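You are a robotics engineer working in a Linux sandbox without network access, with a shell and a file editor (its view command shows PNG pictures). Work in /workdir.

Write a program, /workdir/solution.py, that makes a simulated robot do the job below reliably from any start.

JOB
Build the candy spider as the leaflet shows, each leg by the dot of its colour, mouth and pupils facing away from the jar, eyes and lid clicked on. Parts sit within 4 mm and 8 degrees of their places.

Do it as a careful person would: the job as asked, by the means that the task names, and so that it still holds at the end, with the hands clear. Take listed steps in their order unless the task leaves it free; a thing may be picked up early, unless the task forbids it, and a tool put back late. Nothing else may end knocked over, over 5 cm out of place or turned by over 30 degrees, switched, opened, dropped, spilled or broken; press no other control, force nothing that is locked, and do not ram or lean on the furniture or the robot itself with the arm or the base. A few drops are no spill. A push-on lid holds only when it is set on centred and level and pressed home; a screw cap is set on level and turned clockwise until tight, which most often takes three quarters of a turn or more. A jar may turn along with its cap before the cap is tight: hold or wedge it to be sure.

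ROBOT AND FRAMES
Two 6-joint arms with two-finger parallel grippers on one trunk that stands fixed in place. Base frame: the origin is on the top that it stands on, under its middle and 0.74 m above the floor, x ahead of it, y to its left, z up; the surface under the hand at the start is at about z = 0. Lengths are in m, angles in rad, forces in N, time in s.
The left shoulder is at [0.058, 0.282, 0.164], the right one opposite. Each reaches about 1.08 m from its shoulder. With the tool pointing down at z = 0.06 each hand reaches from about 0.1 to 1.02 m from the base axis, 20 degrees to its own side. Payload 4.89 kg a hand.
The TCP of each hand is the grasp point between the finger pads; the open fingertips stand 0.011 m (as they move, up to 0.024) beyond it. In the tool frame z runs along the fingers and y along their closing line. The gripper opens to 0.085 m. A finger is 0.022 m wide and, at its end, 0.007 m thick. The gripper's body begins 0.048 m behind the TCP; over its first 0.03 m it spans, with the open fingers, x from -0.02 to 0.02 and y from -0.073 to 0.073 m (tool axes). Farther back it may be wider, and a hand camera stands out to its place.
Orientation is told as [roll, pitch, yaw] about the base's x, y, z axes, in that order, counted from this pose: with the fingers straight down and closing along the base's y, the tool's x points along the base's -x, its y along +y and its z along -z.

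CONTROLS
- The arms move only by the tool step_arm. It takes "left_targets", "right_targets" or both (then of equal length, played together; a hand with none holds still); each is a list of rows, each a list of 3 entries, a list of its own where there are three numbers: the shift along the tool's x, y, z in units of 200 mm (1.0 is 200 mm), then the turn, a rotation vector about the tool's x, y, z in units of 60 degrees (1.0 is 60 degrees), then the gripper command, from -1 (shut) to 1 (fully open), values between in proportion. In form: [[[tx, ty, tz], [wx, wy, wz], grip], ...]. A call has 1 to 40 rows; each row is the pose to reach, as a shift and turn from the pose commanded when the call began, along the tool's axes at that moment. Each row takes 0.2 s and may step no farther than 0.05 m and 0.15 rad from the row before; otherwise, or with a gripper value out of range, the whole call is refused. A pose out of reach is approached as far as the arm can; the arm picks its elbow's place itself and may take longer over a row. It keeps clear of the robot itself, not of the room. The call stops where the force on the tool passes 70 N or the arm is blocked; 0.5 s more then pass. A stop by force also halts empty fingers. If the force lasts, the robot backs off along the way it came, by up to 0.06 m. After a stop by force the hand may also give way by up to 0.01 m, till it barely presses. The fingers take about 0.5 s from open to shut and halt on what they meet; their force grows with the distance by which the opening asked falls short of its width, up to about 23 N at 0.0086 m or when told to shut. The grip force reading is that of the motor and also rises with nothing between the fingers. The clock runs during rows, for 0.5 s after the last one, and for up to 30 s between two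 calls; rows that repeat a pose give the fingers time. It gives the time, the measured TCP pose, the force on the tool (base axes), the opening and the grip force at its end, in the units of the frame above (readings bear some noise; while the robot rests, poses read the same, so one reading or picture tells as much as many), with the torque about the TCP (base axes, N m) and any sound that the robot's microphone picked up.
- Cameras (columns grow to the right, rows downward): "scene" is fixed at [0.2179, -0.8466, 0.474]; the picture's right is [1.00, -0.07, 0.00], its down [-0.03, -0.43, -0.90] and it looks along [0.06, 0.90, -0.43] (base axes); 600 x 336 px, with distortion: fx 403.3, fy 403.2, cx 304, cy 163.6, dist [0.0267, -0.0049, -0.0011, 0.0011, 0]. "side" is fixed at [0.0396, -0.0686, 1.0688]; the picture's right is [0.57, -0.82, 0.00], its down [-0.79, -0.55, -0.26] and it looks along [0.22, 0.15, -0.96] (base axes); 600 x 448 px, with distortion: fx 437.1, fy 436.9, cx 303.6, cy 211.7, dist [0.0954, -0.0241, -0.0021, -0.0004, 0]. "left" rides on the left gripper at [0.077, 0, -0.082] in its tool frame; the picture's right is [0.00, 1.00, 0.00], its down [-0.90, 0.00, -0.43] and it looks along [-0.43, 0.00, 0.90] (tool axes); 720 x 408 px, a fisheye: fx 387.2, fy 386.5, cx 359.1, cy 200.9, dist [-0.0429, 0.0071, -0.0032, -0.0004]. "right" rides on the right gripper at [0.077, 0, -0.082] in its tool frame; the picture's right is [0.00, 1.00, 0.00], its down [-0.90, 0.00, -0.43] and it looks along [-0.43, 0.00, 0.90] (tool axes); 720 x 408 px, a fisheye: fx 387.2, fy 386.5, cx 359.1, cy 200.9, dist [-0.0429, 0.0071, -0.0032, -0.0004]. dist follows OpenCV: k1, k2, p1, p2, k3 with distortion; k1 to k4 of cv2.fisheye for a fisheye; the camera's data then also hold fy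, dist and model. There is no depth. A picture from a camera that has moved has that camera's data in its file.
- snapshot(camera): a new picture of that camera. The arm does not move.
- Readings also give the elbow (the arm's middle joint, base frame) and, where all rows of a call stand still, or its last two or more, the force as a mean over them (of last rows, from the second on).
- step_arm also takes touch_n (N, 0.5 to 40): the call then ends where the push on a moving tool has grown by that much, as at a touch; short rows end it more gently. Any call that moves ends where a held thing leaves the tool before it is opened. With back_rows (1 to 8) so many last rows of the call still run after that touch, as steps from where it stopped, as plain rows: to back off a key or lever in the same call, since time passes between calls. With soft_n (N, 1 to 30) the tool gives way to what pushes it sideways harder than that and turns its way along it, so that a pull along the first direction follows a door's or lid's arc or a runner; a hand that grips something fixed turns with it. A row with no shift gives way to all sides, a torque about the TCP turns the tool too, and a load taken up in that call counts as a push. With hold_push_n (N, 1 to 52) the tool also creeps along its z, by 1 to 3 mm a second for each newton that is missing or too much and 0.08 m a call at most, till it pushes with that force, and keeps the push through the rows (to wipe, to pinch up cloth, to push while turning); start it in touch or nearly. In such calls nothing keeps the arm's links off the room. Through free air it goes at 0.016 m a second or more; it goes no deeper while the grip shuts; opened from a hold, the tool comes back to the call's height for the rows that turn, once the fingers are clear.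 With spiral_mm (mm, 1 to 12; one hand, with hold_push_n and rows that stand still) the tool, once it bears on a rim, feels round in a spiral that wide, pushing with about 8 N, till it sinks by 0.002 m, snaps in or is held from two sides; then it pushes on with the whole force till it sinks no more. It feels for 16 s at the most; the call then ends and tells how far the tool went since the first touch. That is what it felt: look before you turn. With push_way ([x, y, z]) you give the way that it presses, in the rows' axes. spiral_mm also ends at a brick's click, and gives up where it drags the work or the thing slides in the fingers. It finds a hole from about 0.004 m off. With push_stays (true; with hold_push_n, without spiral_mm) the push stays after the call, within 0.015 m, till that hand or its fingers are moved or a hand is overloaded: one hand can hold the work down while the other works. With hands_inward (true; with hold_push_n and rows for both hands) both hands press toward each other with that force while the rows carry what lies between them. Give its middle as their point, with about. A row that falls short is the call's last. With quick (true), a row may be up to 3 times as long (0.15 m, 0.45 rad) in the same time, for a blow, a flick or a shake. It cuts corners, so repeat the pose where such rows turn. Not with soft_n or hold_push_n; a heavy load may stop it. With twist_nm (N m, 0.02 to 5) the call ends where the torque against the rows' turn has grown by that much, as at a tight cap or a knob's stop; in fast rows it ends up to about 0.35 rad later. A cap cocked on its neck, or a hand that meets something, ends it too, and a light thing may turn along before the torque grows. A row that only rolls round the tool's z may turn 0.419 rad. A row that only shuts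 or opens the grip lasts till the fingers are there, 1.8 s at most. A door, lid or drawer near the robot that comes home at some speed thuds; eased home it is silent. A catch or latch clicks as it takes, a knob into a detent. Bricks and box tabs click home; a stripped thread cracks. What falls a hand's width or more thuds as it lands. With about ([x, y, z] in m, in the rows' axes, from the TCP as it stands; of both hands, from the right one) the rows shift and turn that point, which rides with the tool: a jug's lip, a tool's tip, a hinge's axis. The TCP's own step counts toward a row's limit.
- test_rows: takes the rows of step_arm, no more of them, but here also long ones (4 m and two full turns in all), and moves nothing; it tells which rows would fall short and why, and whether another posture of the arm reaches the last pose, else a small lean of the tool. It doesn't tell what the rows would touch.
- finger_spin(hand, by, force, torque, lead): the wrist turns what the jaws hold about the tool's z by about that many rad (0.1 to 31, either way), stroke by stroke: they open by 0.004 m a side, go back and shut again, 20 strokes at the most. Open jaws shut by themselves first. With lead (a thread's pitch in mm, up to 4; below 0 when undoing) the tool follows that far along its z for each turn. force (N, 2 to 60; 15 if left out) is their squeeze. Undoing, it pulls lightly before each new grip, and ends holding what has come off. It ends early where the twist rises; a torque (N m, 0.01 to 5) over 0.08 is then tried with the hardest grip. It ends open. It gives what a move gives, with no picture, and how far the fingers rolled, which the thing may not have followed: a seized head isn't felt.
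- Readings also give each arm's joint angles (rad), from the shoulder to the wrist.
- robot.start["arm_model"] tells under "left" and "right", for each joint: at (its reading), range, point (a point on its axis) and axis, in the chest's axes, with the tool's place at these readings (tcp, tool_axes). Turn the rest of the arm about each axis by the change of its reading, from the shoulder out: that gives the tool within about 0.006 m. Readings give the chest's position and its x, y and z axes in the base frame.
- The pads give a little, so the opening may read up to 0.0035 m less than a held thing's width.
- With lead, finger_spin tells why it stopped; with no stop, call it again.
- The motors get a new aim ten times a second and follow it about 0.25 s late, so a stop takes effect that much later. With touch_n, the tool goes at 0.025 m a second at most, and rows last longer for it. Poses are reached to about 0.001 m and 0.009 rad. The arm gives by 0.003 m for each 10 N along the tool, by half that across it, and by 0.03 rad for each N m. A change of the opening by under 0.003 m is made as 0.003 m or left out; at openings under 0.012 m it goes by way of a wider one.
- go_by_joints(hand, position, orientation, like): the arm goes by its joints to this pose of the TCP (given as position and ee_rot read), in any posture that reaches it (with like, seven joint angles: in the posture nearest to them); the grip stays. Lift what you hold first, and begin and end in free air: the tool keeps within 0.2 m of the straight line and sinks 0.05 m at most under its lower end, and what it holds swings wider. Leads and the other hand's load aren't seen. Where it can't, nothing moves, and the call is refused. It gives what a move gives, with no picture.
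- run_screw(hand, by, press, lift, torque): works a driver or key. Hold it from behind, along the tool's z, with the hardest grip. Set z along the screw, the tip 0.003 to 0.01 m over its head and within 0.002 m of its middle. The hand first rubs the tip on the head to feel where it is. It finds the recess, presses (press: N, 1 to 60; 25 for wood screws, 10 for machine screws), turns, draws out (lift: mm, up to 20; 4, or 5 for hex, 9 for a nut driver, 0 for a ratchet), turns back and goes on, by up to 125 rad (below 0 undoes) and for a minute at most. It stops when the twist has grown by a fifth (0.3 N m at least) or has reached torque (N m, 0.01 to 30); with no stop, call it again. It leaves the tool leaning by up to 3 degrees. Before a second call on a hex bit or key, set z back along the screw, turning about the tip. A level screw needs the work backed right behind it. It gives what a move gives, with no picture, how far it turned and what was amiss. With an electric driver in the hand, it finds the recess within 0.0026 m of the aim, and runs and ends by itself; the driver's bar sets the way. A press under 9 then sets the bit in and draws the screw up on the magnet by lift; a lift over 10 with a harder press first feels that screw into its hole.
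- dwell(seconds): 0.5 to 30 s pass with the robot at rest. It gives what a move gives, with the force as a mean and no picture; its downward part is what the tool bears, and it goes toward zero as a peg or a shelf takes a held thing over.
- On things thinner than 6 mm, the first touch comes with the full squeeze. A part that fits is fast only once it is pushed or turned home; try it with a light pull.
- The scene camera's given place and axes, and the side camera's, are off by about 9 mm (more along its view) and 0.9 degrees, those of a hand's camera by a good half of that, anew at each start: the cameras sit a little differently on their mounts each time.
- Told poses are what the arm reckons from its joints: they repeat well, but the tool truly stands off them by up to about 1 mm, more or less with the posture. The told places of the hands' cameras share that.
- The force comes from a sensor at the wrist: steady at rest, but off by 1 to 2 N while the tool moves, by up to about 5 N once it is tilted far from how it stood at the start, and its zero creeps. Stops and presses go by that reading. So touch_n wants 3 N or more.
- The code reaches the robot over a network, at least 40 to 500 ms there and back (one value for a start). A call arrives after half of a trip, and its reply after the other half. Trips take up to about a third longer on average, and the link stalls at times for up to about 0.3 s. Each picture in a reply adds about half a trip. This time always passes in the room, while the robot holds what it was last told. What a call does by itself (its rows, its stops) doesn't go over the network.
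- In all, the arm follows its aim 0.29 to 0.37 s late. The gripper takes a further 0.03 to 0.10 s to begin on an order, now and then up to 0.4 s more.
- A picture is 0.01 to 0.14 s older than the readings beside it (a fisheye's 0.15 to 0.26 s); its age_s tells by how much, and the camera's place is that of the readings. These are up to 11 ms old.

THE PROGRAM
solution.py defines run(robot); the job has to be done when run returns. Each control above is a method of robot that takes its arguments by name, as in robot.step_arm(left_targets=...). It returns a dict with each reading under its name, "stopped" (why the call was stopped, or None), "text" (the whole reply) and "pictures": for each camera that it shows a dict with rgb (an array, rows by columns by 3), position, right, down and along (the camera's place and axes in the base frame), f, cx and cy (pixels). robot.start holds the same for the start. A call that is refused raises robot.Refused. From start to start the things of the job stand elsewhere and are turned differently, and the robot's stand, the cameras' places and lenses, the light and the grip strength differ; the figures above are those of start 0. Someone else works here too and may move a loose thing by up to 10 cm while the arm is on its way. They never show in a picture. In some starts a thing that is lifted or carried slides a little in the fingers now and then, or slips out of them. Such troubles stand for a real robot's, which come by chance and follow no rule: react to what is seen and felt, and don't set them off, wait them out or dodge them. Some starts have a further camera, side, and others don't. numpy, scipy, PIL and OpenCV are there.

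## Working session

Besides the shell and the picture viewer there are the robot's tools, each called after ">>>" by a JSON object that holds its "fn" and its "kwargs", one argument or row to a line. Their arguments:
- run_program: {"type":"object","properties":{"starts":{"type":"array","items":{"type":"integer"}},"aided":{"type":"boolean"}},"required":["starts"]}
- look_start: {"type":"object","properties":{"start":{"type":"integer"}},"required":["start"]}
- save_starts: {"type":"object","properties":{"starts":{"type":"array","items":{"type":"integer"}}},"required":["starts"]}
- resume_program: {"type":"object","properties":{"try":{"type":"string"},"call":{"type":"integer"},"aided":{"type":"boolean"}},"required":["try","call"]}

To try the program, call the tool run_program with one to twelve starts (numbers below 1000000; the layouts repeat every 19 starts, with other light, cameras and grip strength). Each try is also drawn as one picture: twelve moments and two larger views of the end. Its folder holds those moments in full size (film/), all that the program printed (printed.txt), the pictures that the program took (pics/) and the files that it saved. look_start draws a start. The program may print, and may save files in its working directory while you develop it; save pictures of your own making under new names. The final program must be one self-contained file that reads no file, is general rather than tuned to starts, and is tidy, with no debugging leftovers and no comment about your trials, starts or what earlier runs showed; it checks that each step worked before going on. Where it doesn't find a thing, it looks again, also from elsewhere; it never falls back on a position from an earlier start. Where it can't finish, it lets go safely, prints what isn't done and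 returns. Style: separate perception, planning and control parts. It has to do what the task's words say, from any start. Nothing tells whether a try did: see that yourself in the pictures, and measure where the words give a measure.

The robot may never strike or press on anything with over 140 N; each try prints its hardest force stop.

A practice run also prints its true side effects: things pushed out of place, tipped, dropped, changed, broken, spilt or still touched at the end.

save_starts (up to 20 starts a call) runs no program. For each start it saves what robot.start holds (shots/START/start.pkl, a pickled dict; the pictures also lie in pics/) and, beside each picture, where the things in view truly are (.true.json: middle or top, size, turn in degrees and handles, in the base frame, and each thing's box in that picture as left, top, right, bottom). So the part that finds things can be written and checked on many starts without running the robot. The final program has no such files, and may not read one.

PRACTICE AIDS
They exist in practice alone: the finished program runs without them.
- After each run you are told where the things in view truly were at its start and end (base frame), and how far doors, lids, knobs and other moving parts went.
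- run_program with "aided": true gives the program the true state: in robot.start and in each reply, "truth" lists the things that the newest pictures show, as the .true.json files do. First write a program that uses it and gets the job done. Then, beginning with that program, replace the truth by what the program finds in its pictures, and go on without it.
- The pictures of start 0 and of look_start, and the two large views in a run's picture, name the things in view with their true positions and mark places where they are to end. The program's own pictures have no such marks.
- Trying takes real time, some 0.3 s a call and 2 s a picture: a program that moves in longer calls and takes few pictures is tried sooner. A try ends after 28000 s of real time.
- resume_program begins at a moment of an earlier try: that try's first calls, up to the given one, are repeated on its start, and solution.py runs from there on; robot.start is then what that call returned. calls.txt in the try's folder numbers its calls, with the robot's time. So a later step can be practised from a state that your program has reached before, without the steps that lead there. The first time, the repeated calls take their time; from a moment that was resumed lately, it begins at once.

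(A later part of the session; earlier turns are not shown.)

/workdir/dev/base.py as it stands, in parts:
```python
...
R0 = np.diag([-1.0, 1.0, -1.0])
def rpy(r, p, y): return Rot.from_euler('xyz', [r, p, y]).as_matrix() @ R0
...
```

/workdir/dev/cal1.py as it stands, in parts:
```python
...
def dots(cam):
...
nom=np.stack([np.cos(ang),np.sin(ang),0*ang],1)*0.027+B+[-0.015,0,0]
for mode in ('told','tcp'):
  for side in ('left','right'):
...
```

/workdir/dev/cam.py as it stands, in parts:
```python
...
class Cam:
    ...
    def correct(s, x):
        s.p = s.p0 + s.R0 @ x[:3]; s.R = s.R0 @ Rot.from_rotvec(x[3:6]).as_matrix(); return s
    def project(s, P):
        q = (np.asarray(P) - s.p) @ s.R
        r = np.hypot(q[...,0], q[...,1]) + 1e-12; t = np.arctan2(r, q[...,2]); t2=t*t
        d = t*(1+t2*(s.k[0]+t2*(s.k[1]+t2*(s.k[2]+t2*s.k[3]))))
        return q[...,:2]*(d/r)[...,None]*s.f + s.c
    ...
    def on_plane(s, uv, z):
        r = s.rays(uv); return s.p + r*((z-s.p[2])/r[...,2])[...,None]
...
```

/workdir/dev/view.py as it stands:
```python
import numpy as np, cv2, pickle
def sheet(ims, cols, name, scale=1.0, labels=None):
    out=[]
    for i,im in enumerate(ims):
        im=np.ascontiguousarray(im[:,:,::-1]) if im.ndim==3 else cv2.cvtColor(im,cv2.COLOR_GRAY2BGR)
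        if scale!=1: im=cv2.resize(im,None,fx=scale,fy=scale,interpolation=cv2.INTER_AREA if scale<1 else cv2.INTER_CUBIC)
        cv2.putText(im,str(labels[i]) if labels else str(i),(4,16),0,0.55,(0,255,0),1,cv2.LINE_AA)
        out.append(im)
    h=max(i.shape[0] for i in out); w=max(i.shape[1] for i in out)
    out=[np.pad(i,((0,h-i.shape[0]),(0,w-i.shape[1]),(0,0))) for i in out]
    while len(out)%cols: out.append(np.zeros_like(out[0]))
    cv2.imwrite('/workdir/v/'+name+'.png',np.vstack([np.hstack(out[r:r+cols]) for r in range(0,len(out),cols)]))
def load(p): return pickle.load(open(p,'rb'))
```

View /workdir/v/ortho_left.png

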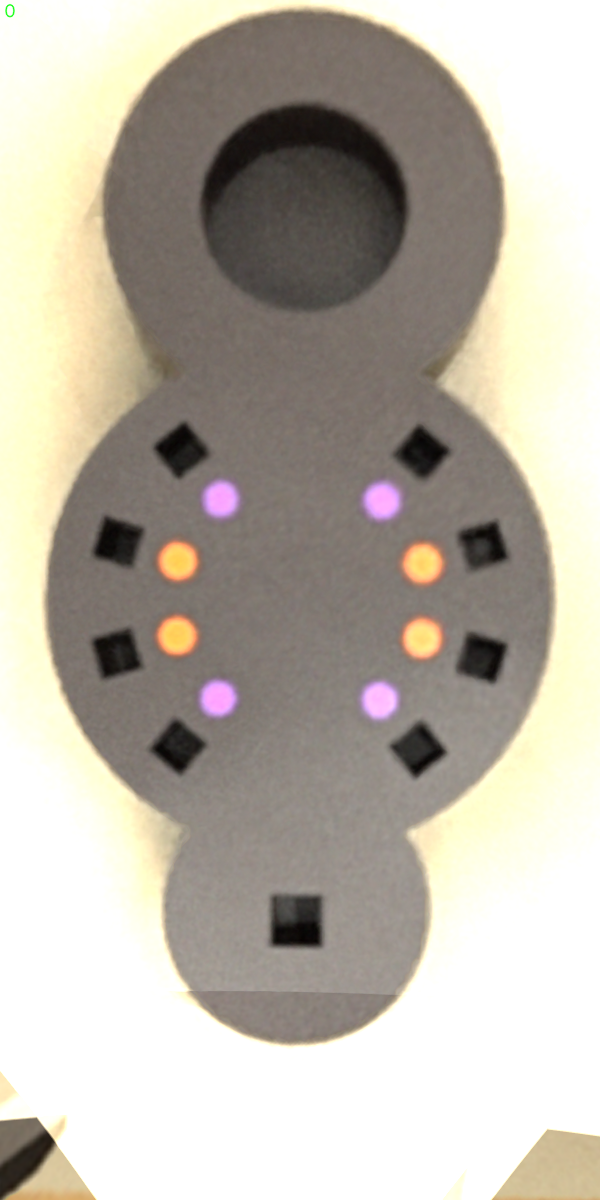

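```bash
cd /workdir && cat > dev/cal2.py <<'EOF'
import sys; sys.path.insert(0,'dev')
from view import *; from cam import *; from base import rpy
from scipy.optimize import least_squares
np.set_printoptions(linewidth=200,suppress=True)
o=load('runs/005_start1/shots.pkl')
for side in ('left','right'):
    S=[s for s in o if s['side']==side]
    Rs=[rpy(*s['rot']) for s in S]; cs=[Cam(s['pic']) for s in S]
    def res(x):
        M=Rot.from_rotvec(x[6:9]).as_matrix(); W=Rot.from_rotvec(x[9:12]).as_matrix()
        out=[]
        for s,R,c in zip(S,Rs,cs):
            out+= [np.array(s['p'])+R@x[:3]+x[3:6]-c.p0, Rot.from_matrix(W@R@M@c.R0.T).as_rotvec()*0.1]
        return np.concatenate(out)
    f=least_squares(res,[0.077,0,-0.082,0,0,0,-0.35,-0.35,1.54,0,0,0])
    print(side,np.round(f.x,4)); r=res(f.x).reshape(-1,6); print(np.round(r.std(0)*[1e3,1e3,1e3,1e4,1e4,1e4],3))
    print(np.round(r[:12]*[1e3,1e3,1e3,1e4,1e4,1e4],2))
EOF
python3 dev/cal2.py
```

```text
left [ 0.0769  0.     -0.0814  0.     -0.0004 -0.0005 -0.3484 -0.349   1.5433 -0.0026 -0.0003  0.0022]
[0.139 0.155 0.148 0.819 0.692 0.579]
[[-0.04  0.16 -0.28 -1.02  0.8  -0.04]
 [-0.08 -0.05 -0.12 -0.25 -1.36 -0.08]
 [ 0.17  0.2   0.03 -0.52  0.19 -0.43]
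 [ 0.15 -0.06  0.23 -0.43  1.14  0.25]
 [-0.15 -0.13  0.15 -0.26 -0.09 -0.5 ]
 [-0.06  0.11  0.03 -0.64 -0.96 -0.72]
 [-0.04  0.26 -0.08 -1.59 -1.25  0.18]
 [-0.06  0.01 -0.26  0.01 -0.16 -0.89]
 [ 0.08  0.17  0.32  0.22  0.8   1.45]
 [ 0.04 -0.09 -0.15 -0.28  0.42  0.9 ]
 [-0.33  0.25  0.06  0.44 -0.8  -0.83]
 [ 0.08 -0.05  0.13  1.37 -0.55 -0.28]]
right [ 0.0769 -0.     -0.0813  0.0002 -0.001  -0.0002 -0.3487 -0.3487  1.5431 -0.0027 -0.0002  0.0018]
[0.165 0.166 0.111 0.591 0.519 0.726]
[[-0.18  0.02 -0.07  0.19  0.65 -0.72]
 [-0.07 -0.23 -0.03  0.57 -0.58 -0.12]
 [-0.03  0.38  0.13  0.76  0.42 -1.42]
 [-0.23 -0.12  0.08 -0.37  0.52  0.38]
 [-0.15 -0.12  0.21  0.46 -0.15 -0.71]
 [-0.32 -0.05 -0.07  0.13 -0.28 -0.42]
 [ 0.19  0.11  0.17 -1.33  0.25 -0.27]
 [-0.17  0.23  0.19 -0.4  -0.52 -0.76]
 [ 0.09 -0.25 -0.07 -0.04 -0.22  0.85]
 [-0.06  0.11 -0.01  0.44 -0.5   0.96]
 [ 0.11 -0.08 -0.04 -0.39  1.19 -1.  ]
 [-0.23 -0.22  0.21  0.49 -0.62  0.  ]]
```

```bash
cd /workdir && cat > dev/cal3.py <<'EOF'
import sys; sys.path.insert(0,'dev')
from view import *; from cam import *; from base import rpy
from scipy.optimize import least_squares
np.set_printoptions(linewidth=200,suppress=True)
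src=open('dev/cal1.py').read(); exec(src[src.index('B=np'):src.index('for mode')])
o=load('runs/005_start1/shots.pkl')
M=Rot.from_rotvec([-0.3485,-0.3488,1.5432]).as_matrix(); m=np.array([0.0769,0,-0.0814])
ang=np.radians([39,73,107,141,-141,-107,-73,-39]); U=np.stack([np.cos(ang),np.sin(ang),0*ang],1)
for side in ('left','right'):
    S=[s for s in o if s['side']==side][:24]
    Rs=[rpy(*s['rot']) for s in S]; cs=[Cam(s['pic']) for s in S]
    def res(x):
        W=Rot.from_rotvec(x[3:6]).as_matrix()
        return np.concatenate([np.r_[np.array(s['p'])+R@m+x[:3]-c.p0, Rot.from_matrix(W@R@M@c.R0.T).as_rotvec()*0.1] for s,R,c in zip(S,Rs,cs)])
    w=least_squares(res,np.zeros(6)).x; W=Rot.from_rotvec(w[3:6]).as_matrix()
    for mode in ('told','rot','toldW','tcpW','cmd'):
        obs=[]
        for s,R,c0 in zip(S,Rs,cs):
            pose={'told':(c0.R0,c0.p0),'rot':(R@M,s['p']+R@m),'toldW':(W.T@c0.R0,c0.p0-w[:3]),'tcpW':(W.T@c0.R0,s['p']+W.T@c0.R0@M.T@m),'cmd':(s['cR']@M,s['cp']+s['cR']@m)}[mode]
            c=Cam(s['pic'],pose=pose); d=dots(c)
            uv=np.array([u for _,u in d]); P=c.on_plane(uv,0.028); P=P-P.mean(0)+nom.mean(0)
            obs.append((c,uv[[np.argmin(np.linalg.norm(P-q,axis=1)) for q in nom]]))
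        def res2(x):
            P=x[6:9]+(U*0.0255)@Rot.from_rotvec([0,0,x[9]]).as_matrix().T
            return np.concatenate([(c.correct(x[:6]).project(P)-uv).ravel() for c,uv in obs])
        f=least_squares(res2,np.r_[np.zeros(6),0.354,-0.01,0.028,0],x_scale=0.001); r=res2(f.x).reshape(-1,8,2)
        cov=np.linalg.inv(f.jac.T@f.jac)*0.25**2*8
        print(side,mode,np.round(f.x[:3]*1000,2),np.round(np.degrees(f.x[3:6]),2),np.round(f.x[6:9]*1000,2),np.round(np.degrees(f.x[9]),2),'rms %.3f within %.3f'%(r.std(),(r-r.mean(1,keepdims=True)).std()))
    print(np.round(np.sqrt(np.diag(cov))*np.r_[[1e3]*3,[57]*3,[1e3]*3,57],2))
EOF
python3 dev/cal3.py
```

```text
left told [1.4  5.34 4.51] [-0.53 -0.76  0.93] [353.98 -10.78  27.37] -0.62 rms 0.238 within 0.075
left rot [-0.5   5.32  4.26] [-0.57 -0.11 -0.18] [353.87  -9.81  28.27] 0.48 rms 0.225 within 0.067
left toldW [-0.76  5.31  4.51] [-0.54 -0.04 -0.19] [353.89  -9.83  27.92] 0.51 rms 0.197 within 0.065
left tcpW [-0.57  5.44  4.44] [-0.51 -0.1  -0.04] [353.88  -9.81  28.03] 0.36 rms 0.194 within 0.063
left cmd [0.02 5.52 3.66] [-0.63 -0.34  0.87] [354.24  -9.55  28.34] -0.6 rms 0.643 within 0.124
[0.58 0.3  0.24 0.09 0.17 0.26 0.03 0.03 0.12 0.29]
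right told [ 0.21 -2.53 -2.38] [-0.66 -0.1   0.13] [354.27 -10.92  28.34] -0.48 rms 0.293 within 0.105
right rot [ 0.03 -2.19 -2.7 ] [-0.62  0.02 -0.29] [354.04  -9.35  28.96] -0.17 rms 0.315 within 0.081
right toldW [-2.03 -2.53 -2.37] [-0.67  0.57 -0.96] [354.01  -9.35  28.63] 0.61 rms 0.313 within 0.103
right tcpW [-0.16 -2.17 -2.53] [-0.59  0.06 -0.33] [354.04  -9.36  28.75] -0.13 rms 0.293 within 0.081
right cmd [-3.35 -1.23 -2.51] [-0.33  0.94 -1.12] [354.1   -9.38  28.14] 0.85 rms 0.617 within 0.162
[0.64 0.31 0.26 0.09 0.17 0.26 0.03 0.03 0.13 0.3 ]
```

```bash
cd /workdir && cat > dev/core.py <<'EOF'
import numpy as np, cv2, pickle, time
from scipy.spatial.transform import Rotation as Rot
from scipy.optimize import least_squares
np.set_printoptions(linewidth=200,suppress=True,precision=4)
X, Y, Z = np.eye(3)
DOWN = np.diag([-1.0, 1.0, -1.0])
def rot(v): return Rot.from_rotvec(v).as_matrix()
def rotvec(R): return Rot.from_matrix(R).as_rotvec()
def pose(R=None, p=(0,0,0)):
    T=np.eye(4); T[:3,3]=p
    if R is not None: T[:3,:3]=R
    return T
def inv(T): return pose(T[:3,:3].T, -T[:3,:3].T@T[:3,3])
def apply(T,P): return np.asarray(P)@T[:3,:3].T+T[:3,3]
def down(yaw=0.0, lean=0.0): return rot(Z*yaw)@rot(-Y*lean)@DOWN
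MOUNT = pose(rot([-0.3485,-0.3488,1.5432]), [0.0769,0,-0.0814])
def twist(x): return pose(rot(x[3:6]), x[:3])
class View:
    def __init__(s, pic, tool, mount, width, side):
        s.rgb=pic['rgb']; s.f=np.array([pic['f'],pic['fy']]); s.c=np.array([pic['cx'],pic['cy']]); s.k=np.array(pic['dist'])
        s.tool=tool; s.width=width; s.side=side; s.place(mount)
    def place(s, mount):
        T=s.tool@mount; s.R,s.p=T[:3,:3],T[:3,3]; return s
    def project(s, P):
        q = (np.asarray(P) - s.p) @ s.R
        r = np.hypot(q[...,0], q[...,1]) + 1e-12; t = np.arctan2(r, q[...,2]); t2=t*t
        d = t*(1+t2*(s.k[0]+t2*(s.k[1]+t2*(s.k[2]+t2*s.k[3]))))
        return q[...,:2]*(d/r)[...,None]*s.f + s.c
    def rays(s, uv):
        m = (np.asarray(uv,float)-s.c)/s.f; d = np.hypot(m[...,0],m[...,1])+1e-12; t=d.copy()
        for _ in range(8):
            t2=t*t; t = d/(1+t2*(s.k[0]+t2*(s.k[1]+t2*(s.k[2]+t2*s.k[3]))))
        q = np.concatenate([m*(np.sin(t)/d)[...,None], np.cos(t)[...,None]], -1)
        return q @ s.R.T
    def on_plane(s, uv, z):
        r = s.rays(uv); return s.p + r*((z-s.p[2])/r[...,2])[...,None]
    def ortho(s, centre, ax, ay, nx, ny, res):
        i,j = np.meshgrid((np.arange(nx)-(nx-1)/2)*res, (np.arange(ny)-(ny-1)/2)*res)
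        uv = s.project(np.array(centre)+i[...,None]*np.array(ax)+j[...,None]*np.array(ay)).astype(np.float32)
        return cv2.remap(s.rgb, uv[...,0], uv[...,1], cv2.INTER_CUBIC)
LOG=[]
class Hand:
    def __init__(s, robot, side):
        s.robot,s.side=robot,side; s.mount=MOUNT.copy(); s.take(robot.start); s.opening=min(s.width,0.085)
    def take(s,r):
        s.r=r; k=s.side+'_'
        s.T=pose(Rot.from_euler('xyz',r[k+'ee_rot']).as_matrix()@DOWN, r[k+'position'])
        s.width=r[k+'grip_width']; s.F=np.array(r[k+'ft_force']); s.M=np.array(r[k+'torque']); s.q=np.array(r[k+'joint angles'])
    @property
    def p(s): return s.T[:3,3].copy()
    @property
    def R(s): return s.T[:3,:3].copy()
    def rows(s,T,v=0.045,w=0.14):
        D=inv(s.T)@T; d,rv=D[:3,3],rotvec(D[:3,:3]); g=s.opening/0.0425-1
        n=int(max(1,np.ceil(np.linalg.norm(d)/v),np.ceil(np.linalg.norm(rv)/w)))
        return [[list(d*(i/n)/0.2), list(rv*(i/n)/(np.pi/3)), g] for i in range(1,n+1)]
    def send(s,rows,**kw):
        r=s.robot.step_arm(**{s.side+'_targets':rows},**kw); s.take(r)
        extra=[l for l in r['text'].split('\n') if not l.startswith(('left','right','chest','time'))]
        print('%s t=%.1f'%(s.side,r['time']),s.p,r[s.side+'_ee_rot'],'F',s.F,'M',s.M,'w',s.width,r[s.side+'_gripper_force'],r['stopped'] or '',extra or '',kw or '')
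        return r
    def go(s,p=None,R=None,hold=0,v=0.045,**kw):
        T=pose(s.R if R is None else R, s.p if p is None else p)
        rows=s.rows(T,v); r=s.send(rows+[rows[-1]]*hold,**kw)
        e=np.linalg.norm(s.p-T[:3,3])
        if e>0.004 and not kw: print('   SHORT',T[:3,3])
        return r
    def exact(s,p,R=None):
        R=s.R if R is None else R
        s.go(p,R)
        for _ in range(3):
            if np.linalg.norm(s.p-p)<0.00025 and np.linalg.norm(rotvec(s.R.T@R))<0.004: break
            s.go(p,R)
    def shift(s,d,**kw): return s.go(s.p+np.array(d),**kw)
    def grip(s,w):
        s.opening=w; return s.go(hold=1)
    def look(s,tag=''):
        r=s.robot.snapshot(camera=s.side); v=View(r['pictures'][s.side],s.T,s.mount,s.width,s.side)
        LOG.append(dict(tag=tag,pic=r['pictures'][s.side],tool=s.T,width=s.width,side=s.side,truth=r.get('truth'),mount=s.mount,other=s.other.T if hasattr(s,'other') else None))
        return v
    def view_pose(s,target,dist,yaw=0.0,tilt=0.4456):
        R=down(yaw,tilt-0.4456); C=R@MOUNT[:3,:3]
        return np.array(target)-C[:,2]*dist-R@MOUNT[:3,3], R
    def view(s,target,dist,yaw=0.0,tilt=0.4456,tag=''):
        s.go(*s.view_pose(target,dist,yaw,tilt),hold=1); return s.look(tag)
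ANG=np.radians([39,73,107,141,-141,-107,-73,-39]); U=np.stack([np.cos(ANG),np.sin(ANG),0*ANG],1)
DOTS=U*0.0255; DOTCOL='poop'*2
def dots(v,Tb):
    im=v.rgb.astype(np.float32); sc={'o':im[...,0]-im[...,2],'p':im[...,2]-im[...,1]}
    found=[]
    for name,score in sc.items():
        n,lab,st,ce=cv2.connectedComponentsWithStats((score>(60 if name=='o' else 16)).astype(np.uint8))
        for i in range(1,n):
            if not 12<st[i,4]<500: continue
            if np.linalg.norm(v.on_plane(ce[i],0.028)-Tb[:3,3])>0.042: continue
            x0,y0,w,h=st[i,:4]; sl=np.s_[y0-3:y0+h+3,x0-3:x0+w+3]; c=score[sl]
            if c.size==0: continue
            bg=np.median(np.r_[c[0],c[-1],c[:,0],c[:,-1]]); wgt=np.clip((c-bg)/(np.percentile(c,90)-bg)*1.6-0.3,0,1); yy,xx=np.mgrid[sl]
            found.append(np.array([(wgt*xx).sum(),(wgt*yy).sum()])/wgt.sum())
    if len(found)!=8: print('dots',len(found)); return None
    uv=np.array(found); P=v.on_plane(uv,0.028); P=P-P.mean(0)+Tb[:3,3]
    return uv[[np.argmin(np.linalg.norm(P-q,axis=1)) for q in apply(Tb,DOTS)]]
def calibrate(h,Tb):
    c=Tb[:3,3]; obs=[]; sg=1 if h.side=='left' else -1
    for off,d,yaw,tilt in (((0,0.11,0),0.24,0,0.3),((0,-0.11,0),0.24,0,0.3),((0.04,0,0),0.17,0,0.3),((-0.04,0,0),0.3,0,0.75),((0.04,0,0),0.2,1.57,0.7),((-0.04,0,0),0.2,1.57,0.2),((0,0,0),0.22,0,0.45),((0.04,0,0),0.2,-1.57,0.7),((-0.04,0,0),0.2,-1.57,0.2)):
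        v=h.view(c+off,d,yaw,tilt,'cal'); uv=dots(v,Tb)
        if uv is not None: obs.append((v,uv))
    def res(x):
        P=apply(pose(rot(Z*x[9]),x[6:9]),DOTS); m=MOUNT@twist(x[:6])
        return np.concatenate([(v.place(m).project(P)-uv).ravel() for v,uv in obs])
    f=least_squares(res,np.r_[np.zeros(6),c,0],x_scale=0.001); x=f.x
    h.mount=MOUNT@twist(x[:6]); cov=np.linalg.inv(f.jac.T@f.jac)*0.25**2*8
    print('CAL',h.side,x[:3]*1000,np.degrees(x[3:6]),x[6:9]*1000,np.degrees(x[9]),'rms',res(x).std(),np.round(np.sqrt(np.diag(cov))*np.r_[[1e3]*3,[57]*3,[1e3]*3,57],2))
    h.go(c+[0,0,0.22],down())
    return pose(rot(Z*x[9]),x[6:9])
def truth(robot,name): return [t for t in robot.start['truth'] if t['name']==name]
def dump(): pickle.dump(LOG,open('log.pkl','wb'))
EOF
cat dev/core.py > solution.py; cat >> solution.py <<'EOF'
def run(robot):
    L,R=Hand(robot,'left'),Hand(robot,'right'); L.other=R; R.other=L
    try: go(robot,L,R)
    finally: dump()
def go(robot,L,R):
    B=np.array(truth(robot,'spider body')[0]['centre'])+[-0.014,0,0.011]
    L.go([0.35,0.35,0.35]); R.go([0.35,-0.35,0.35])
    print(robot.test_rows(left_targets=L.rows(pose(down(),[0.06,0.23,0.04]))))
    for h,sg in ((L,1),(R,-1)):
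        h.go(B+[0,0,0.22]); Tb=calibrate(h,pose(p=B))
        for w in (0.085,0.06,0.04,0.022,0.012,0.0):
            h.go(B+[0,0.11*sg,0.03],down(np.pi/2)); h.grip(w); h.shift([0,0,-0.06],touch_n=4,v=0.004); 
            h.take(robot.dwell(seconds=0.5)); print('TOUCH',w,h.p,h.F); h.shift([0,0,0.03])
        h.grip(0.085)
        for k in range(2):
            print('exact'); h.exact(B+[0.01*k,0.1*sg,0.1],down(0.3*k))
        h.go([0.35,0.35*sg,0.35],down())
    H=np.array(truth(robot,'spider head')[0]['centre'])
    for yaw,tilt,d in ((0,0.0,0.17),(0,0.45,0.15),(-0.8,0.6,0.15),(-1.57,0.5,0.15),(-1.57,0.9,0.16),(-2.3,0.5,0.15),(-0.8,0.5,0.15),(0.8,0.5,0.15),(1.57,0.5,0.16),(2.3,0.5,0.16)):
        L.view(H,d,yaw,tilt,'head')
    L.go([0.35,0.35,0.3],down())
    E=np.array(truth(robot,'googly eye')[0]['centre'])
    for yaw,tilt,d in ((0,0.0,0.15),(0,0.45,0.14),(-0.8,0.9,0.14),(-1.57,0.5,0.14),(-1.57,1.1,0.15),(-2.3,0.9,0.14),(-0.8,0.5,0.15),(0.8,0.5,0.15),(1.57,0.5,0.16),(2.3,0.5,0.16)):
        L.view(E,d,yaw,tilt,'eye')
    L.go([0.35,0.35,0.3],down(1.0))
    J=np.array(truth(robot,'globe jar')[0]['centre'])
    for yaw,tilt,d in ((0,0.0,0.19),(0,0.45,0.18),(0.8,0.9,0.17),(1.57,1.2,0.17),(1.57,0.5,0.17),(0,0.5,0.19),(-1.57,0.45,0.19)):
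        R.view(J,d,yaw,tilt,'jar')
    R.go([0.4,-0.35,0.25],down())
    J=np.array(truth(robot,'cobweb lid')[0]['centre'])
    for yaw,tilt,d in ((0,0.0,0.15),(0,0.45,0.15),(1.57,0.5,0.15),(1.57,1.1,0.17),(2.3,0.9,0.17)):
        R.view(J,d,yaw,tilt,'lid')
    R.go([0.4,-0.35,0.25],down(1.0))
EOF
```

```text
(no output)
```

>>> {"fn": "run_program", "kwargs": {
  "starts": [1],
  "aided": true
}}

```text
start 1: the program ran to its end; ended at 287 s after 191 calls; force stops 0; side effects: none; picture: runs/006_start1/film.png
truly, at the start (base frame, m): spider body middle [0.368, -0.01, 0.017], turned -90.0 degrees; long spider leg middle [0.264, 0.22, 0.051], turned 90.0 degrees; short spider leg middle [0.264, -0.23, 0.044], turned -90.0 degrees; short spider leg middle [0.324, -0.23, 0.044], turned -90.0 degrees; long spider leg middle [0.324, 0.22, 0.051], turned 90.0 degrees; long spider leg middle [0.384, 0.22, 0.051], turned 90.0 degrees; short spider leg middle [0.384, -0.23, 0.044], turned -90.0 degrees; short spider leg middle [0.444, -0.23, 0.044], turned -90.0 degrees; long spider leg middle [0.444, 0.22, 0.051], turned 90.0 degrees; spider head middle [0.222, 0.32, 0.04], turned 91.0 degrees; globe jar middle [0.514, -0.291, 0.044], turned 14.0 degrees; googly eye middle [0.39, 0.412, 0.017], turned 73.0 degrees; googly eye middle [0.531, 0.327, 0.017], turned 179.0 degrees; cobweb lid middle [0.338, -0.415, 0.014], turned 50.0 degrees; candy spider leaflet middle [0.644, -0.01, 0.133], turned -90.0 degrees; spider board middle [0.374, -0.01, 0.014], turned -90.0 degrees
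truly, at the end (base frame, m): spider body middle [0.369, -0.01, 0.017], turned -90.0 degrees; long spider leg middle [0.264, 0.22, 0.051], turned 90.0 degrees; short spider leg middle [0.264, -0.23, 0.044], turned -90.0 degrees; short spider leg middle [0.324, -0.23, 0.044], turned -90.0 degrees; long spider leg middle [0.324, 0.22, 0.051], turned 90.0 degrees; long spider leg middle [0.384, 0.22, 0.051], turned 90.0 degrees; short spider leg middle [0.384, -0.23, 0.044], turned -90.0 degrees; short spider leg middle [0.444, -0.23, 0.044], turned -90.0 degrees; long spider leg middle [0.444, 0.22, 0.051], turned 90.0 degrees; spider head middle [0.222, 0.32, 0.04], turned 91.0 degrees; globe jar middle [0.514, -0.291, 0.044], turned 14.0 degrees; googly eye middle [0.39, 0.412, 0.017], turned 73.0 degrees; googly eye middle [0.531, 0.327, 0.017], turned 179.0 degrees; cobweb lid middle [0.338, -0.415, 0.014], turned 50.0 degrees; spider board middle [0.374, -0.01, 0.014], turned -90.0 degrees; candy spider leaflet middle [0.644, -0.01, 0.133], turned -90.0 degrees
0.03 0.  ] w 0.0852 0.0   
left t=227.7 [0.39   0.4355 0.067 ] [0.002, -0.656, -1.573] F [-0.2 -1.  -1.4] M [-0.03 -0.05  0.02] w 0.0852 0.1   
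left t=230.3 [0.3933 0.4156 0.0648] [-0.002, -0.456, -2.301] F [ 0.6 -0.1 -0.5] M [-0.01  0.11 -0.03] w 0.0852 0.0   
left t=234.1 [0.3969 0.4052 0.0713] [0.0, -0.056, -0.799] F [ 0.5  0.1 -0.7] M [-0.04  0.09 -0.01] w 0.0852 0.0   
left t=238.0 [0.3965 0.4191 0.0719] [0.002, -0.054, 0.803] F [ 0.6 -0.3 -0.4] M [0.03 0.09 0.01] w 0.0852 0.1   
left t=240.6 [0.3901 0.4163 0.0804] [0.0, -0.058, 1.573] F [ 0.6  0.  -0.5] M [-0.01  0.1   0.01] w 0.0852 0.1   
left t=243.3 [0.3869 0.4159 0.08  ] [0.0, -0.052, 2.297] F [ 0.9  0.1 -0.6] M [-0.01  0.15  0.02] w 0.0852 0.1   
left t=246.5 [0.3496 0.3496 0.3007] [-0.001, 0.005, 0.996] F [ 0.3  0.1 -0.6] M [-0.02  0.04 -0.01] w 0.0852 0.0   
right t=249.0 [ 0.5487 -0.2915  0.126 ] [-0.003, 0.447, 0.002] F [-0.3  0.   0. ] M [ 0.01 -0.05  0.03] w 0.0852 0.0   
right t=251.2 [ 0.513  -0.2907  0.1256] [0.003, -0.004, -0.006] F [ 0.  -0.8 -0.5] M [ 0.15 -0.01  0.  ] w 0.0852 0.1   
right t=254.1 [ 0.4942 -0.3111  0.1105] [-0.004, -0.454, 0.801] F [-0.8 -0.7  0.6] M [ 0.04 -0.1  -0.02] w 0.0852 0.0   
right t=256.7 [ 0.5135 -0.3375  0.0991] [0.004, -0.757, 1.571] F [-1.6 -0.1  1.3] M [-0.11 -0.19 -0.14] w 0.0852 0.0   
right t=259.3 [ 0.5145 -0.2915  0.1163] [-0.004, -0.056, 1.565] F [-0.4 -1.2 -0.4] M [ 0.18 -0.07 -0.02] w 0.0852 0.3   
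right t=263.1 [ 0.5047 -0.2909  0.1334] [0.0, -0.053, 0.002] F [-0.9 -1.2 -0.5] M [ 0.17 -0.15 -0.01] w 0.0852 0.0   
right t=267.0 [ 0.5135 -0.2855  0.134 ] [0.0, -0.005, -1.566] F [-0.7 -0.4 -0.3] M [ 0.04 -0.11  0.01] w 0.0852 0.0   
right t=270.6 [ 0.4005 -0.3493  0.2504] [0.0, 0.0, -0.004] F [-0.4 -0.7 -0.2] M [ 0.09 -0.06 -0.02] w 0.0852 0.0   
right t=272.7 [ 0.3715 -0.4158  0.0576] [-0.002, 0.447, 0.003] F [-0.7  0.2 -0.6] M [-0.01 -0.05  0.03] w 0.0852 0.0   
right t=274.9 [ 0.3507 -0.4151  0.0682] [0.002, -0.003, 0.0] F [-0.3 -0.7 -0.5] M [ 0.1  -0.06  0.01] w 0.0852 0.0   
right t=278.8 [ 0.3378 -0.4057  0.0686] [0.0, -0.049, 1.569] F [-0.9 -0.7 -0.4] M [ 0.1  -0.11 -0.01] w 0.0852 0.2   
right t=281.2 [ 0.3379 -0.456   0.0733] [0.0, -0.654, 1.571] F [-1.5  0.2  1.3] M [-0.15 -0.2  -0.13] w 0.0852 0.0   
right t=283.8 [ 0.3574 -0.4356  0.0799] [0.0, -0.461, 2.295] F [-0.8 -0.2  0.3] M [ 0.02 -0.14 -0.03] w 0.0852 0.1   
right t=287.1 [ 0.3984 -0.3502  0.2505] [-0.005, 0.0, 1.004] F [-0.9 -0.9 -0.1] M [ 0.11 -0.14  0.01] w 0.0852 0.0
```

```bash
cd /workdir; sed -n 3,8p runs/006_start1/printed.txt | cut -c1-900; grep -E "CAL|TOUCH|SHORT|dots" runs/006_start1/printed.txt; grep -B1 -m3 TOUCH runs/006_start1/printed.txt; grep -A5 exact runs/006_start1/printed.txt | cut -c1-70; python3 -c "
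import sys; sys.path.insert(0,'dev')
from view import *
o=load('runs/006_start1/log.pkl')
sheet([s['pic']['rgb'][30:370,190:530] for s in o if s['tag']in('head','jar')],6,'a',1)
sheet([s['pic']['rgb'][120:280,280:440] for s in o if s['tag']in('eye','lid')],5,'b',2)
"
```

```text
{'stopped': None, 'text': "left hand would fall short: row 7, 8, 9, 10 (row 7: the arm would meet the robot's body; short by 0.033 m and 0.0 rad; no clear posture reaches the last pose from here; it does with the tool turned by [0.192, 0.192, 0.0] rad about the base axes)", 'left hand would fall short': "row 7, 8, 9, 10 (row 7: the arm would meet the robot's body; short by 0.033 m and 0.0 rad; no clear posture reaches the last pose from here; it does with the tool turned by [0.192, 0.192, 0.0] rad about the base axes)", 'truth': [{'name': 'spider body', 'centre': [0.368, -0.01, 0.017], 'size': [0.102, 0.207, 0.022], 'yaw': -90.0, 'tilt': 0, 'foot_top_z': [0.006, 0.028]}, {'name': 'long spider leg', 'centre': [0.264, 0.22, 0.051], 'size': [0.104, 0.014, 0.092], 'yaw': 90.0, 'tilt': 0, 'foot_top_z': [0.004, 0.097]}, {'name': 'short spider leg', 'centre': [0.264, -0.23, 0.044], 'size': [0.0
left t=7.2 [ 0.3531 -0.0098  0.247 ] [0.004, 0.0, 0.0] F [-0.2  0.  -0.4] M [-0.02  0.02  0.  ] w 0.0852 0.0   
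left t=9.2 [0.3479 0.1001 0.1656] [-0.003, 0.145, 0.0] F [ 0.2 -0.5 -0.6] M [0.08 0.04 0.01] w 0.0852 0.1   
left t=11.6 [ 0.3477 -0.1197  0.1655] [-0.002, 0.145, 0.0] F [0.6 0.5 0.1] M [-0.08  0.11  0.04] w 0.0852 0.1   
left t=13.8 [ 0.408  -0.0103  0.0988] [-0.003, 0.145, 0.0] F [ 0.5 -0.3  0.3] M [0.03 0.07 0.01] w 0.0852 0.0   
left t=16.3 [ 0.208  -0.0098  0.1941] [0.0, -0.304, 0.002] F [-0.4 -0.7 -0.4] M [ 0.07 -0.06  0.04] w 0.0852 0.0   
CAL left [0.6218 5.7357 3.7112] [-0.4891 -0.4147  0.2585] [353.8694  -9.677   28.5467] -0.012469739560542422 rms 0.1542217697352584 [0.24 0.29 0.3  0.08 0.06 0.05 0.06 0.06 0.26 0.12]
TOUCH 0.085 [0.3537 0.1004 0.0167] [0.1 0.4 0.3]
TOUCH 0.06 [0.3543 0.1001 0.0248] [0.2 0.1 1.4]
TOUCH 0.04 [0.3544 0.0996 0.0284] [0.1 0.2 0.3]
TOUCH 0.022 [0.3543 0.1    0.03  ] [-0.3  0.3  0.4]
TOUCH 0.012 [0.3545 0.1    0.0301] [-0.4  0.2  0.2]
TOUCH 0.0 [0.3546 0.0997 0.0299] [0.5 0.2 0.3]
CAL right [-0.512  -1.9337 -2.3114] [-0.5207  0.1289 -0.5564] [353.9707  -9.3749  28.7521] 0.09576968974028251 rms 0.18237106107542828 [0.24 0.29 0.32 0.08 0.06 0.05 0.06 0.06 0.27 0.12]
TOUCH 0.085 [ 0.3556 -0.1195  0.0176] [ 0.1 -0.6  0.7]
TOUCH 0.06 [ 0.3543 -0.1202  0.0253] [-0.9 -0.3  0.7]
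TOUCH 0.04 [ 0.3544 -0.12    0.0289] [-0.2 -0.1  0.3]
TOUCH 0.022 [ 0.3547 -0.1204  0.0304] [-0.4 -0.2  0.5]
TOUCH 0.012 [ 0.354  -0.1196  0.0305] [-0.5 -0.4  0.3]
TOUCH 0.0 [ 0.3546 -0.1201  0.0303] [-0.3 -0.6  0. ]
   SHORT [0.2342 0.32   0.0941]
   SHORT [0.2248 0.3172 0.0953]
   SHORT [0.2221 0.3106 0.0946]
   SHORT [0.222  0.3404 0.1002]
   SHORT [0.2157 0.3129 0.0946]
   SHORT [0.2285 0.3268 0.0946]
   SHORT [0.222  0.3247 0.1034]
   SHORT [0.2189 0.3234 0.1034]
left t=43.9 [0.3537 0.1004 0.0167] [0.0, -0.002, 1.569] F [0.  0.2 0.8] M [-0.05  0.01  0.04] w 0.0852 0.3 stopped in row 13 (left hand): the force on the tool changed by as much as was asked; the commanded pose now lies on the row's line, as far along as the tool got ["stopped in row 13 (left hand): the force on the tool changed by as much as was asked; the commanded pose now lies on the row's line, as far along as the tool got"] {'touch_n': 4}
TOUCH 0.085 [0.3537 0.1004 0.0167] [0.1 0.4 0.3]
--
left t=51.7 [0.3543 0.1001 0.0248] [0.0, -0.002, 1.569] F [-0.1  0.   2. ] M [-0.02  0.03  0.05] w 0.0604 0.1 stopped in row 11 (left hand): the force on the tool changed by as much as was asked; the commanded pose now lies on the row's line, as far along as the tool got ["stopped in row 11 (left hand): the force on the tool changed by as much as was asked; the commanded pose now lies on the row's line, as far along as the tool got"] {'touch_n': 4}
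TOUCH 0.06 [0.3543 0.1001 0.0248] [0.2 0.1 1.4]
--
left t=59.3 [0.3544 0.0996 0.0284] [0.0, 0.005, 1.569] F [0.  0.1 0.9] M [-0.02  0.02  0.02] w 0.0404 0.2 stopped in row 10 (left hand): the force on the tool changed by as much as was asked; the commanded pose now lies on the row's line, as far along as the tool got ["stopped in row 10 (left hand): the force on the tool changed by as much as was asked; the commanded pose now lies on the row's line, as far along as the tool got"] {'touch_n': 4}
TOUCH 0.04 [0.3544 0.0996 0.0284] [0.1 0.2 0.3]
exact
left t=89.5 [0.3544 0.0904 0.1283] [-0.004, 0.002, -0.002] F [ 0.3  0.
left t=90.6 [0.3536 0.0901 0.1281] [-0.004, 0.002, 0.0] F [ 0.3 -0.2 -
left t=91.7 [0.3542 0.0894 0.1278] [0.005, 0.006, 0.0] F [ 0.3  0.2 -0
left t=92.8 [0.3536 0.0906 0.128 ] [-0.002, -0.007, 0.0] F [-0.2  0.  
exact
left t=94.3 [0.3644 0.0901 0.1275] [0.0, -0.003, 0.3] F [ 0.  -0.2 -0.
left t=95.4 [0.3645 0.09   0.1288] [0.0, 0.003, 0.3] F [0.1 0.1 0. ] M
left t=96.5 [0.3634 0.0896 0.1274] [0.0, 0.003, 0.3] F [ 0.3  0.3 -0.6
left t=97.6 [0.3642 0.0902 0.1282] [0.0, -0.005, 0.3] F [ 0.4  0.  -0.
left t=100.1 [0.3499 0.3488 0.3505] [-0.005, 0.0, -0.001] F [ 0.5 -0.1
--
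exact
right t=184.5 [ 0.3537 -0.1094  0.1282] [-0.002, -0.005, 0.0] F [-0.2 
right t=185.6 [ 0.3538 -0.1106  0.1281] [0.0, -0.005, 0.001] F [-0.5 -
right t=186.7 [ 0.3539 -0.1095  0.1284] [-0.002, 0.002, 0.002] F [-0.6
right t=187.8 [ 0.354  -0.1105  0.1271] [-0.002, 0.002, 0.002] F [-0.3
exact
right t=189.3 [ 0.3645 -0.1098  0.1282] [0.005, -0.004, 0.295] F [-0.5
right t=190.4 [ 0.3641 -0.11    0.1283] [0.0, 0.004, 0.3] F [-0.3 -0.5
right t=191.5 [ 0.3642 -0.11    0.1284] [0.0, 0.002, 0.3] F [-0.3 -0.7
right t=192.6 [ 0.3638 -0.11    0.1273] [0.0, 0.002, 0.3] F [-0.4 -0.7
right t=195.2 [ 0.3484 -0.35    0.3503] [0.001, -0.007, 0.002] F [-0.9
```

View /workdir/v/a.png

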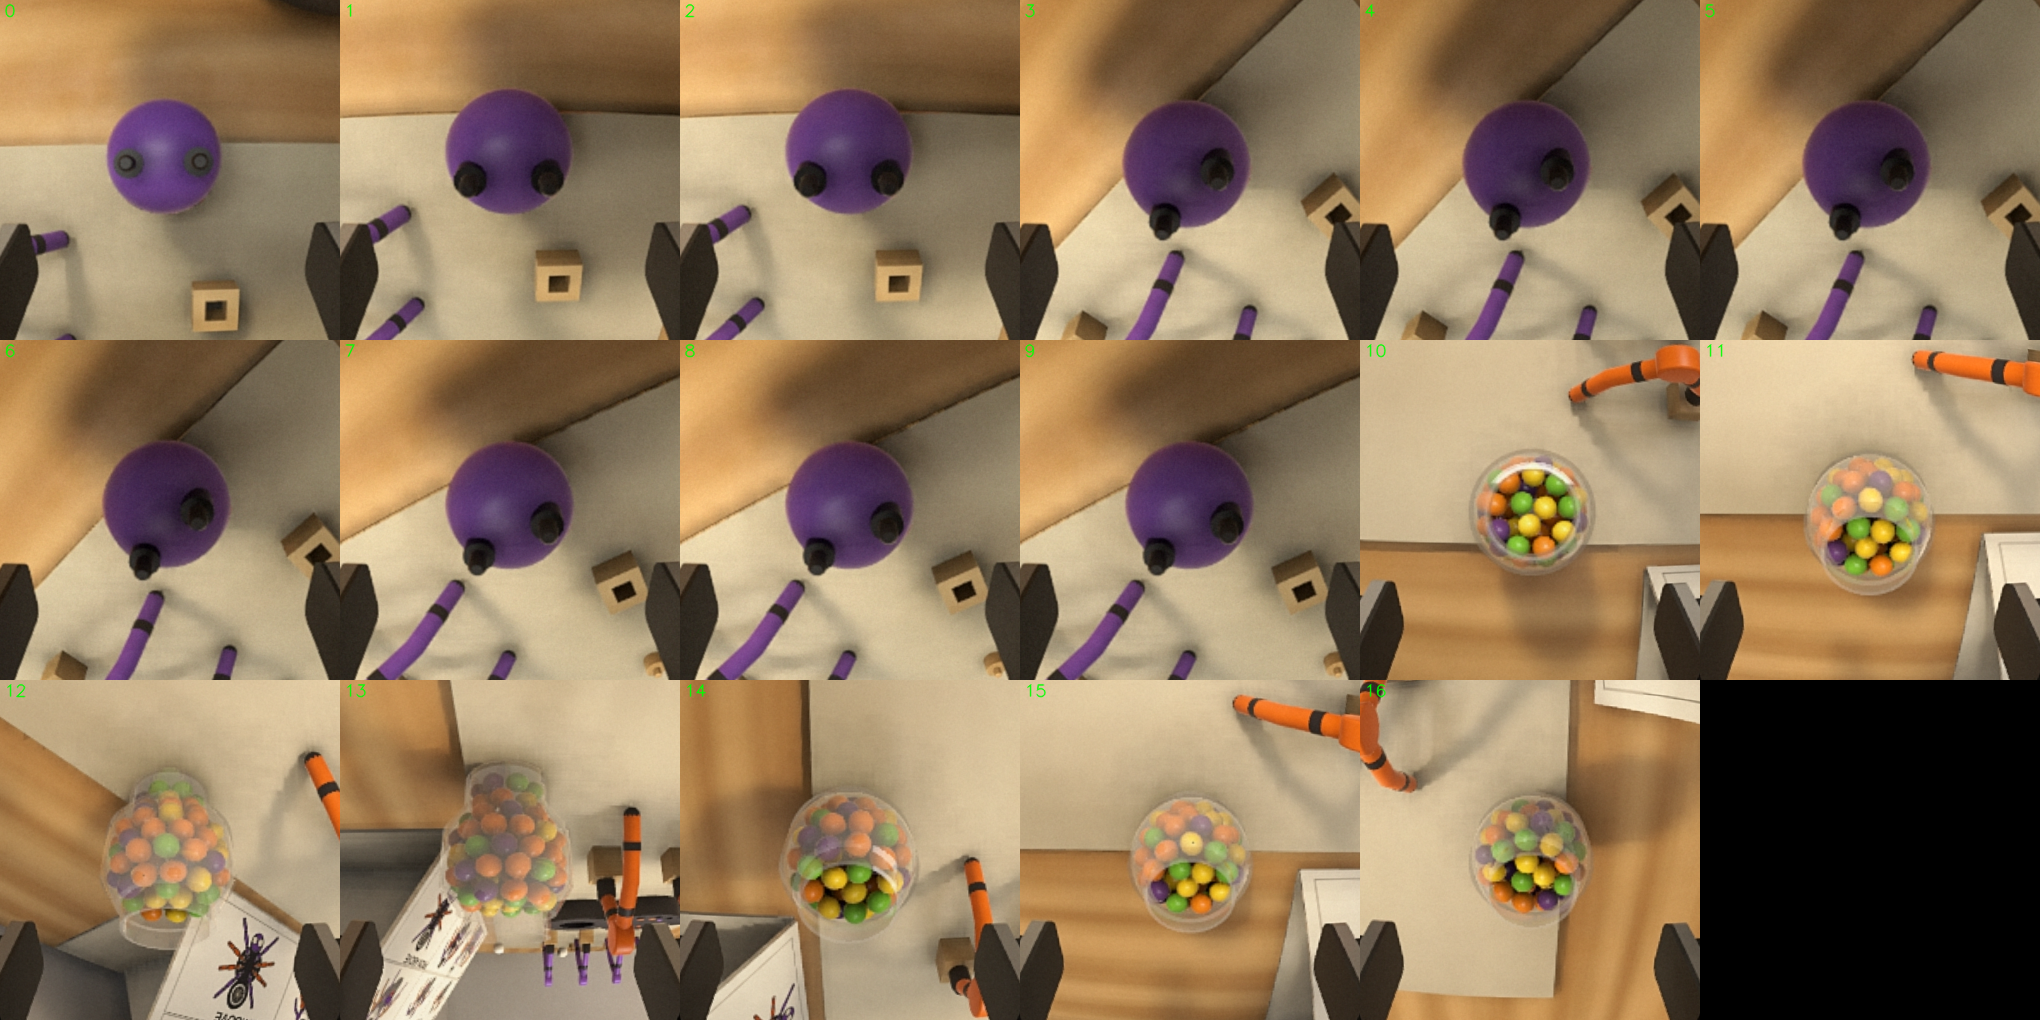

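View /workdir/v/b.png

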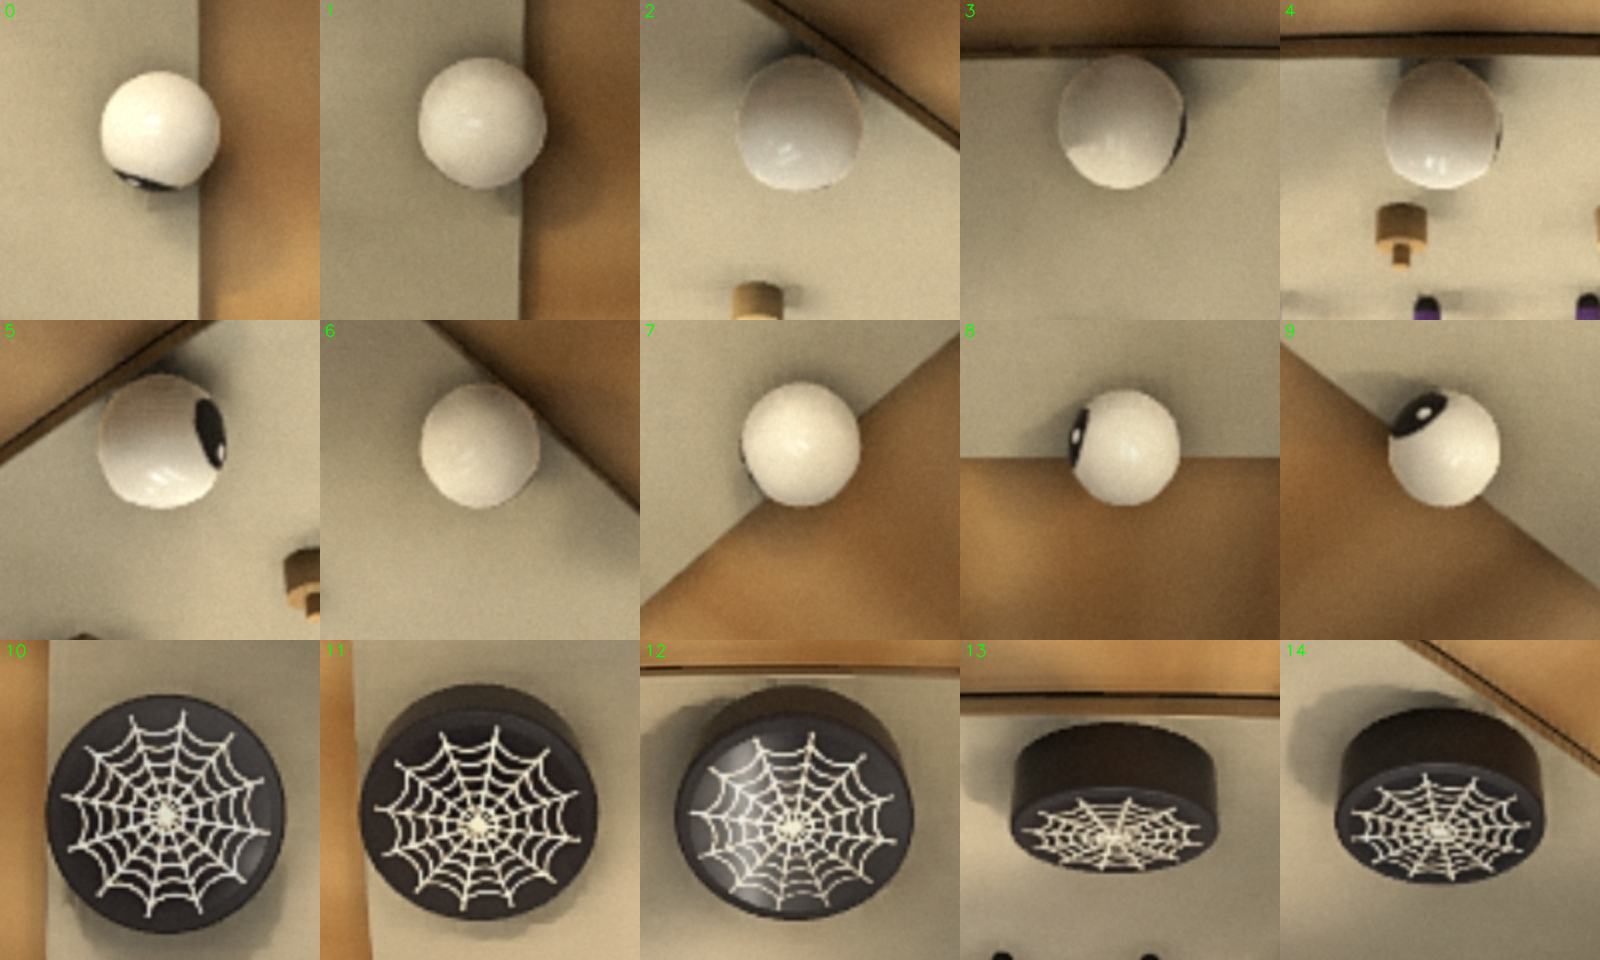

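```bash
cd /workdir && sed -i "s/extra=\[l for l in r\['text'\].split('\\\\n') if not l.startswith(('left','right','chest','time'))\]/extra=[l for l in r['text'].split('\\\\n') if not l.startswith(('left_','right_','left joints','right joints','chest','time','stopped'))]/" dev/core.py && grep -n "extra=" dev/core.py && cat dev/core.py > solution.py; cat >> solution.py <<'EOF'
def run(robot):
    L,R=Hand(robot,'left'),Hand(robot,'right'); L.other=R; R.other=L
    try: go(robot,L,R)
    finally: dump()
TIP=lambda w: np.interp(w,[0,0.022,0.04,0.06,0.085],[0.024,0.024,0.0225,0.019,0.011])
def go(robot,L,R):
    B=np.array(truth(robot,'spider body')[0]['centre'])+[-0.014,0,0.011]
    L.mount=MOUNT@twist(np.r_[np.array([0.6218,5.7357,3.7112])/1000,np.radians([-0.4891,-0.4147,0.2585])])
    R.mount=MOUNT@twist(np.r_[np.array([-0.512,-1.9337,-2.3114])/1000,np.radians([-0.5207,0.1289,-0.5564])])
    L.go([0.40,0.35,0.35]); R.go([0.35,-0.35,0.35])
    S=np.array([0.40,-0.02,0.2])
    def inspect(tag,c,open_w,yaw,shut,yaws,leans=(),dist=0.2):
        L.go([0.45,0.5,0.3],down(0))
        R.go([c[0],c[1],0.2],down(yaw)); R.grip(open_w); R.go(c,v=0.02); R.look(tag+'_pre'); R.grip(0); R.look(tag+'_grip'); T0=R.T
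        R.shift([0,0,0.03],v=0.01); R.go([c[0],c[1],0.2]); R.go(S,down(0)); R.look(tag+'_own')
        L.go([0.42,0.25,0.25],down(-1.57,0.5)); L.view(S+[0,0,-0.02],dist,-1.57,1.5,tag)
        for y in yaws:
            R.go(S,down(y),hold=1); L.look(tag)
        for y,l in leans:
            R.go(S,rot(X*l)@down(y),hold=1); L.look(tag)
        R.go(S,down(0))
        L.go([0.42,0.25,0.25],down(-1.57,0.5)); L.go([0.45,0.5,0.3],down(0))
        R.go([c[0],c[1],0.2],down(yaw)); R.go(T0[:3,3]+[0,0,0.03],T0[:3,:3]); R.exact(T0[:3,3]+[0,0,0.02],T0[:3,:3]); R.shift([0,0,-0.021],v=0.004,touch_n=5); R.grip(open_w); R.shift([0,0,0.1]); R.look(tag+'_after')
        R.go([c[0],c[1],0.25],down(0))
    inspect('lid',np.array([0.338,-0.415,0.0295]),0.065,0,0,(0.8,),((0,0.9),))
    inspect('jar',np.array([0.514,-0.291,0.055]),0.08,0,0,(0.8,-0.8),((0,0.6),),0.22)
    inspect('eye',np.array([0.531,0.327,0.034]),0.045,0,0,(0.4,-0.4,1.57),((0,0.6),(0,1.1)),0.17)
    inspect('short',np.array([0.384,-0.221,0.083]),0.032,-1.571,0,(0.8,1.57,-0.8),((0,0.9),),0.22)
    inspect('long',np.array([0.384,0.205,0.096]),0.032,1.571,0,(0.8,1.57,-0.8),((0,0.9),),0.22)
    inspect('head',np.array([0.222,0.32,0.048]),0.07,0.0,0,(0.8,1.57,-0.8,-1.57),((1.57,0.6),),0.2)
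EOF
```

```text
59:        extra=[l for l in r['text'].split('\n') if not l.startswith(('left_','right_','left joints','right joints','chest','time','stopped'))]
```

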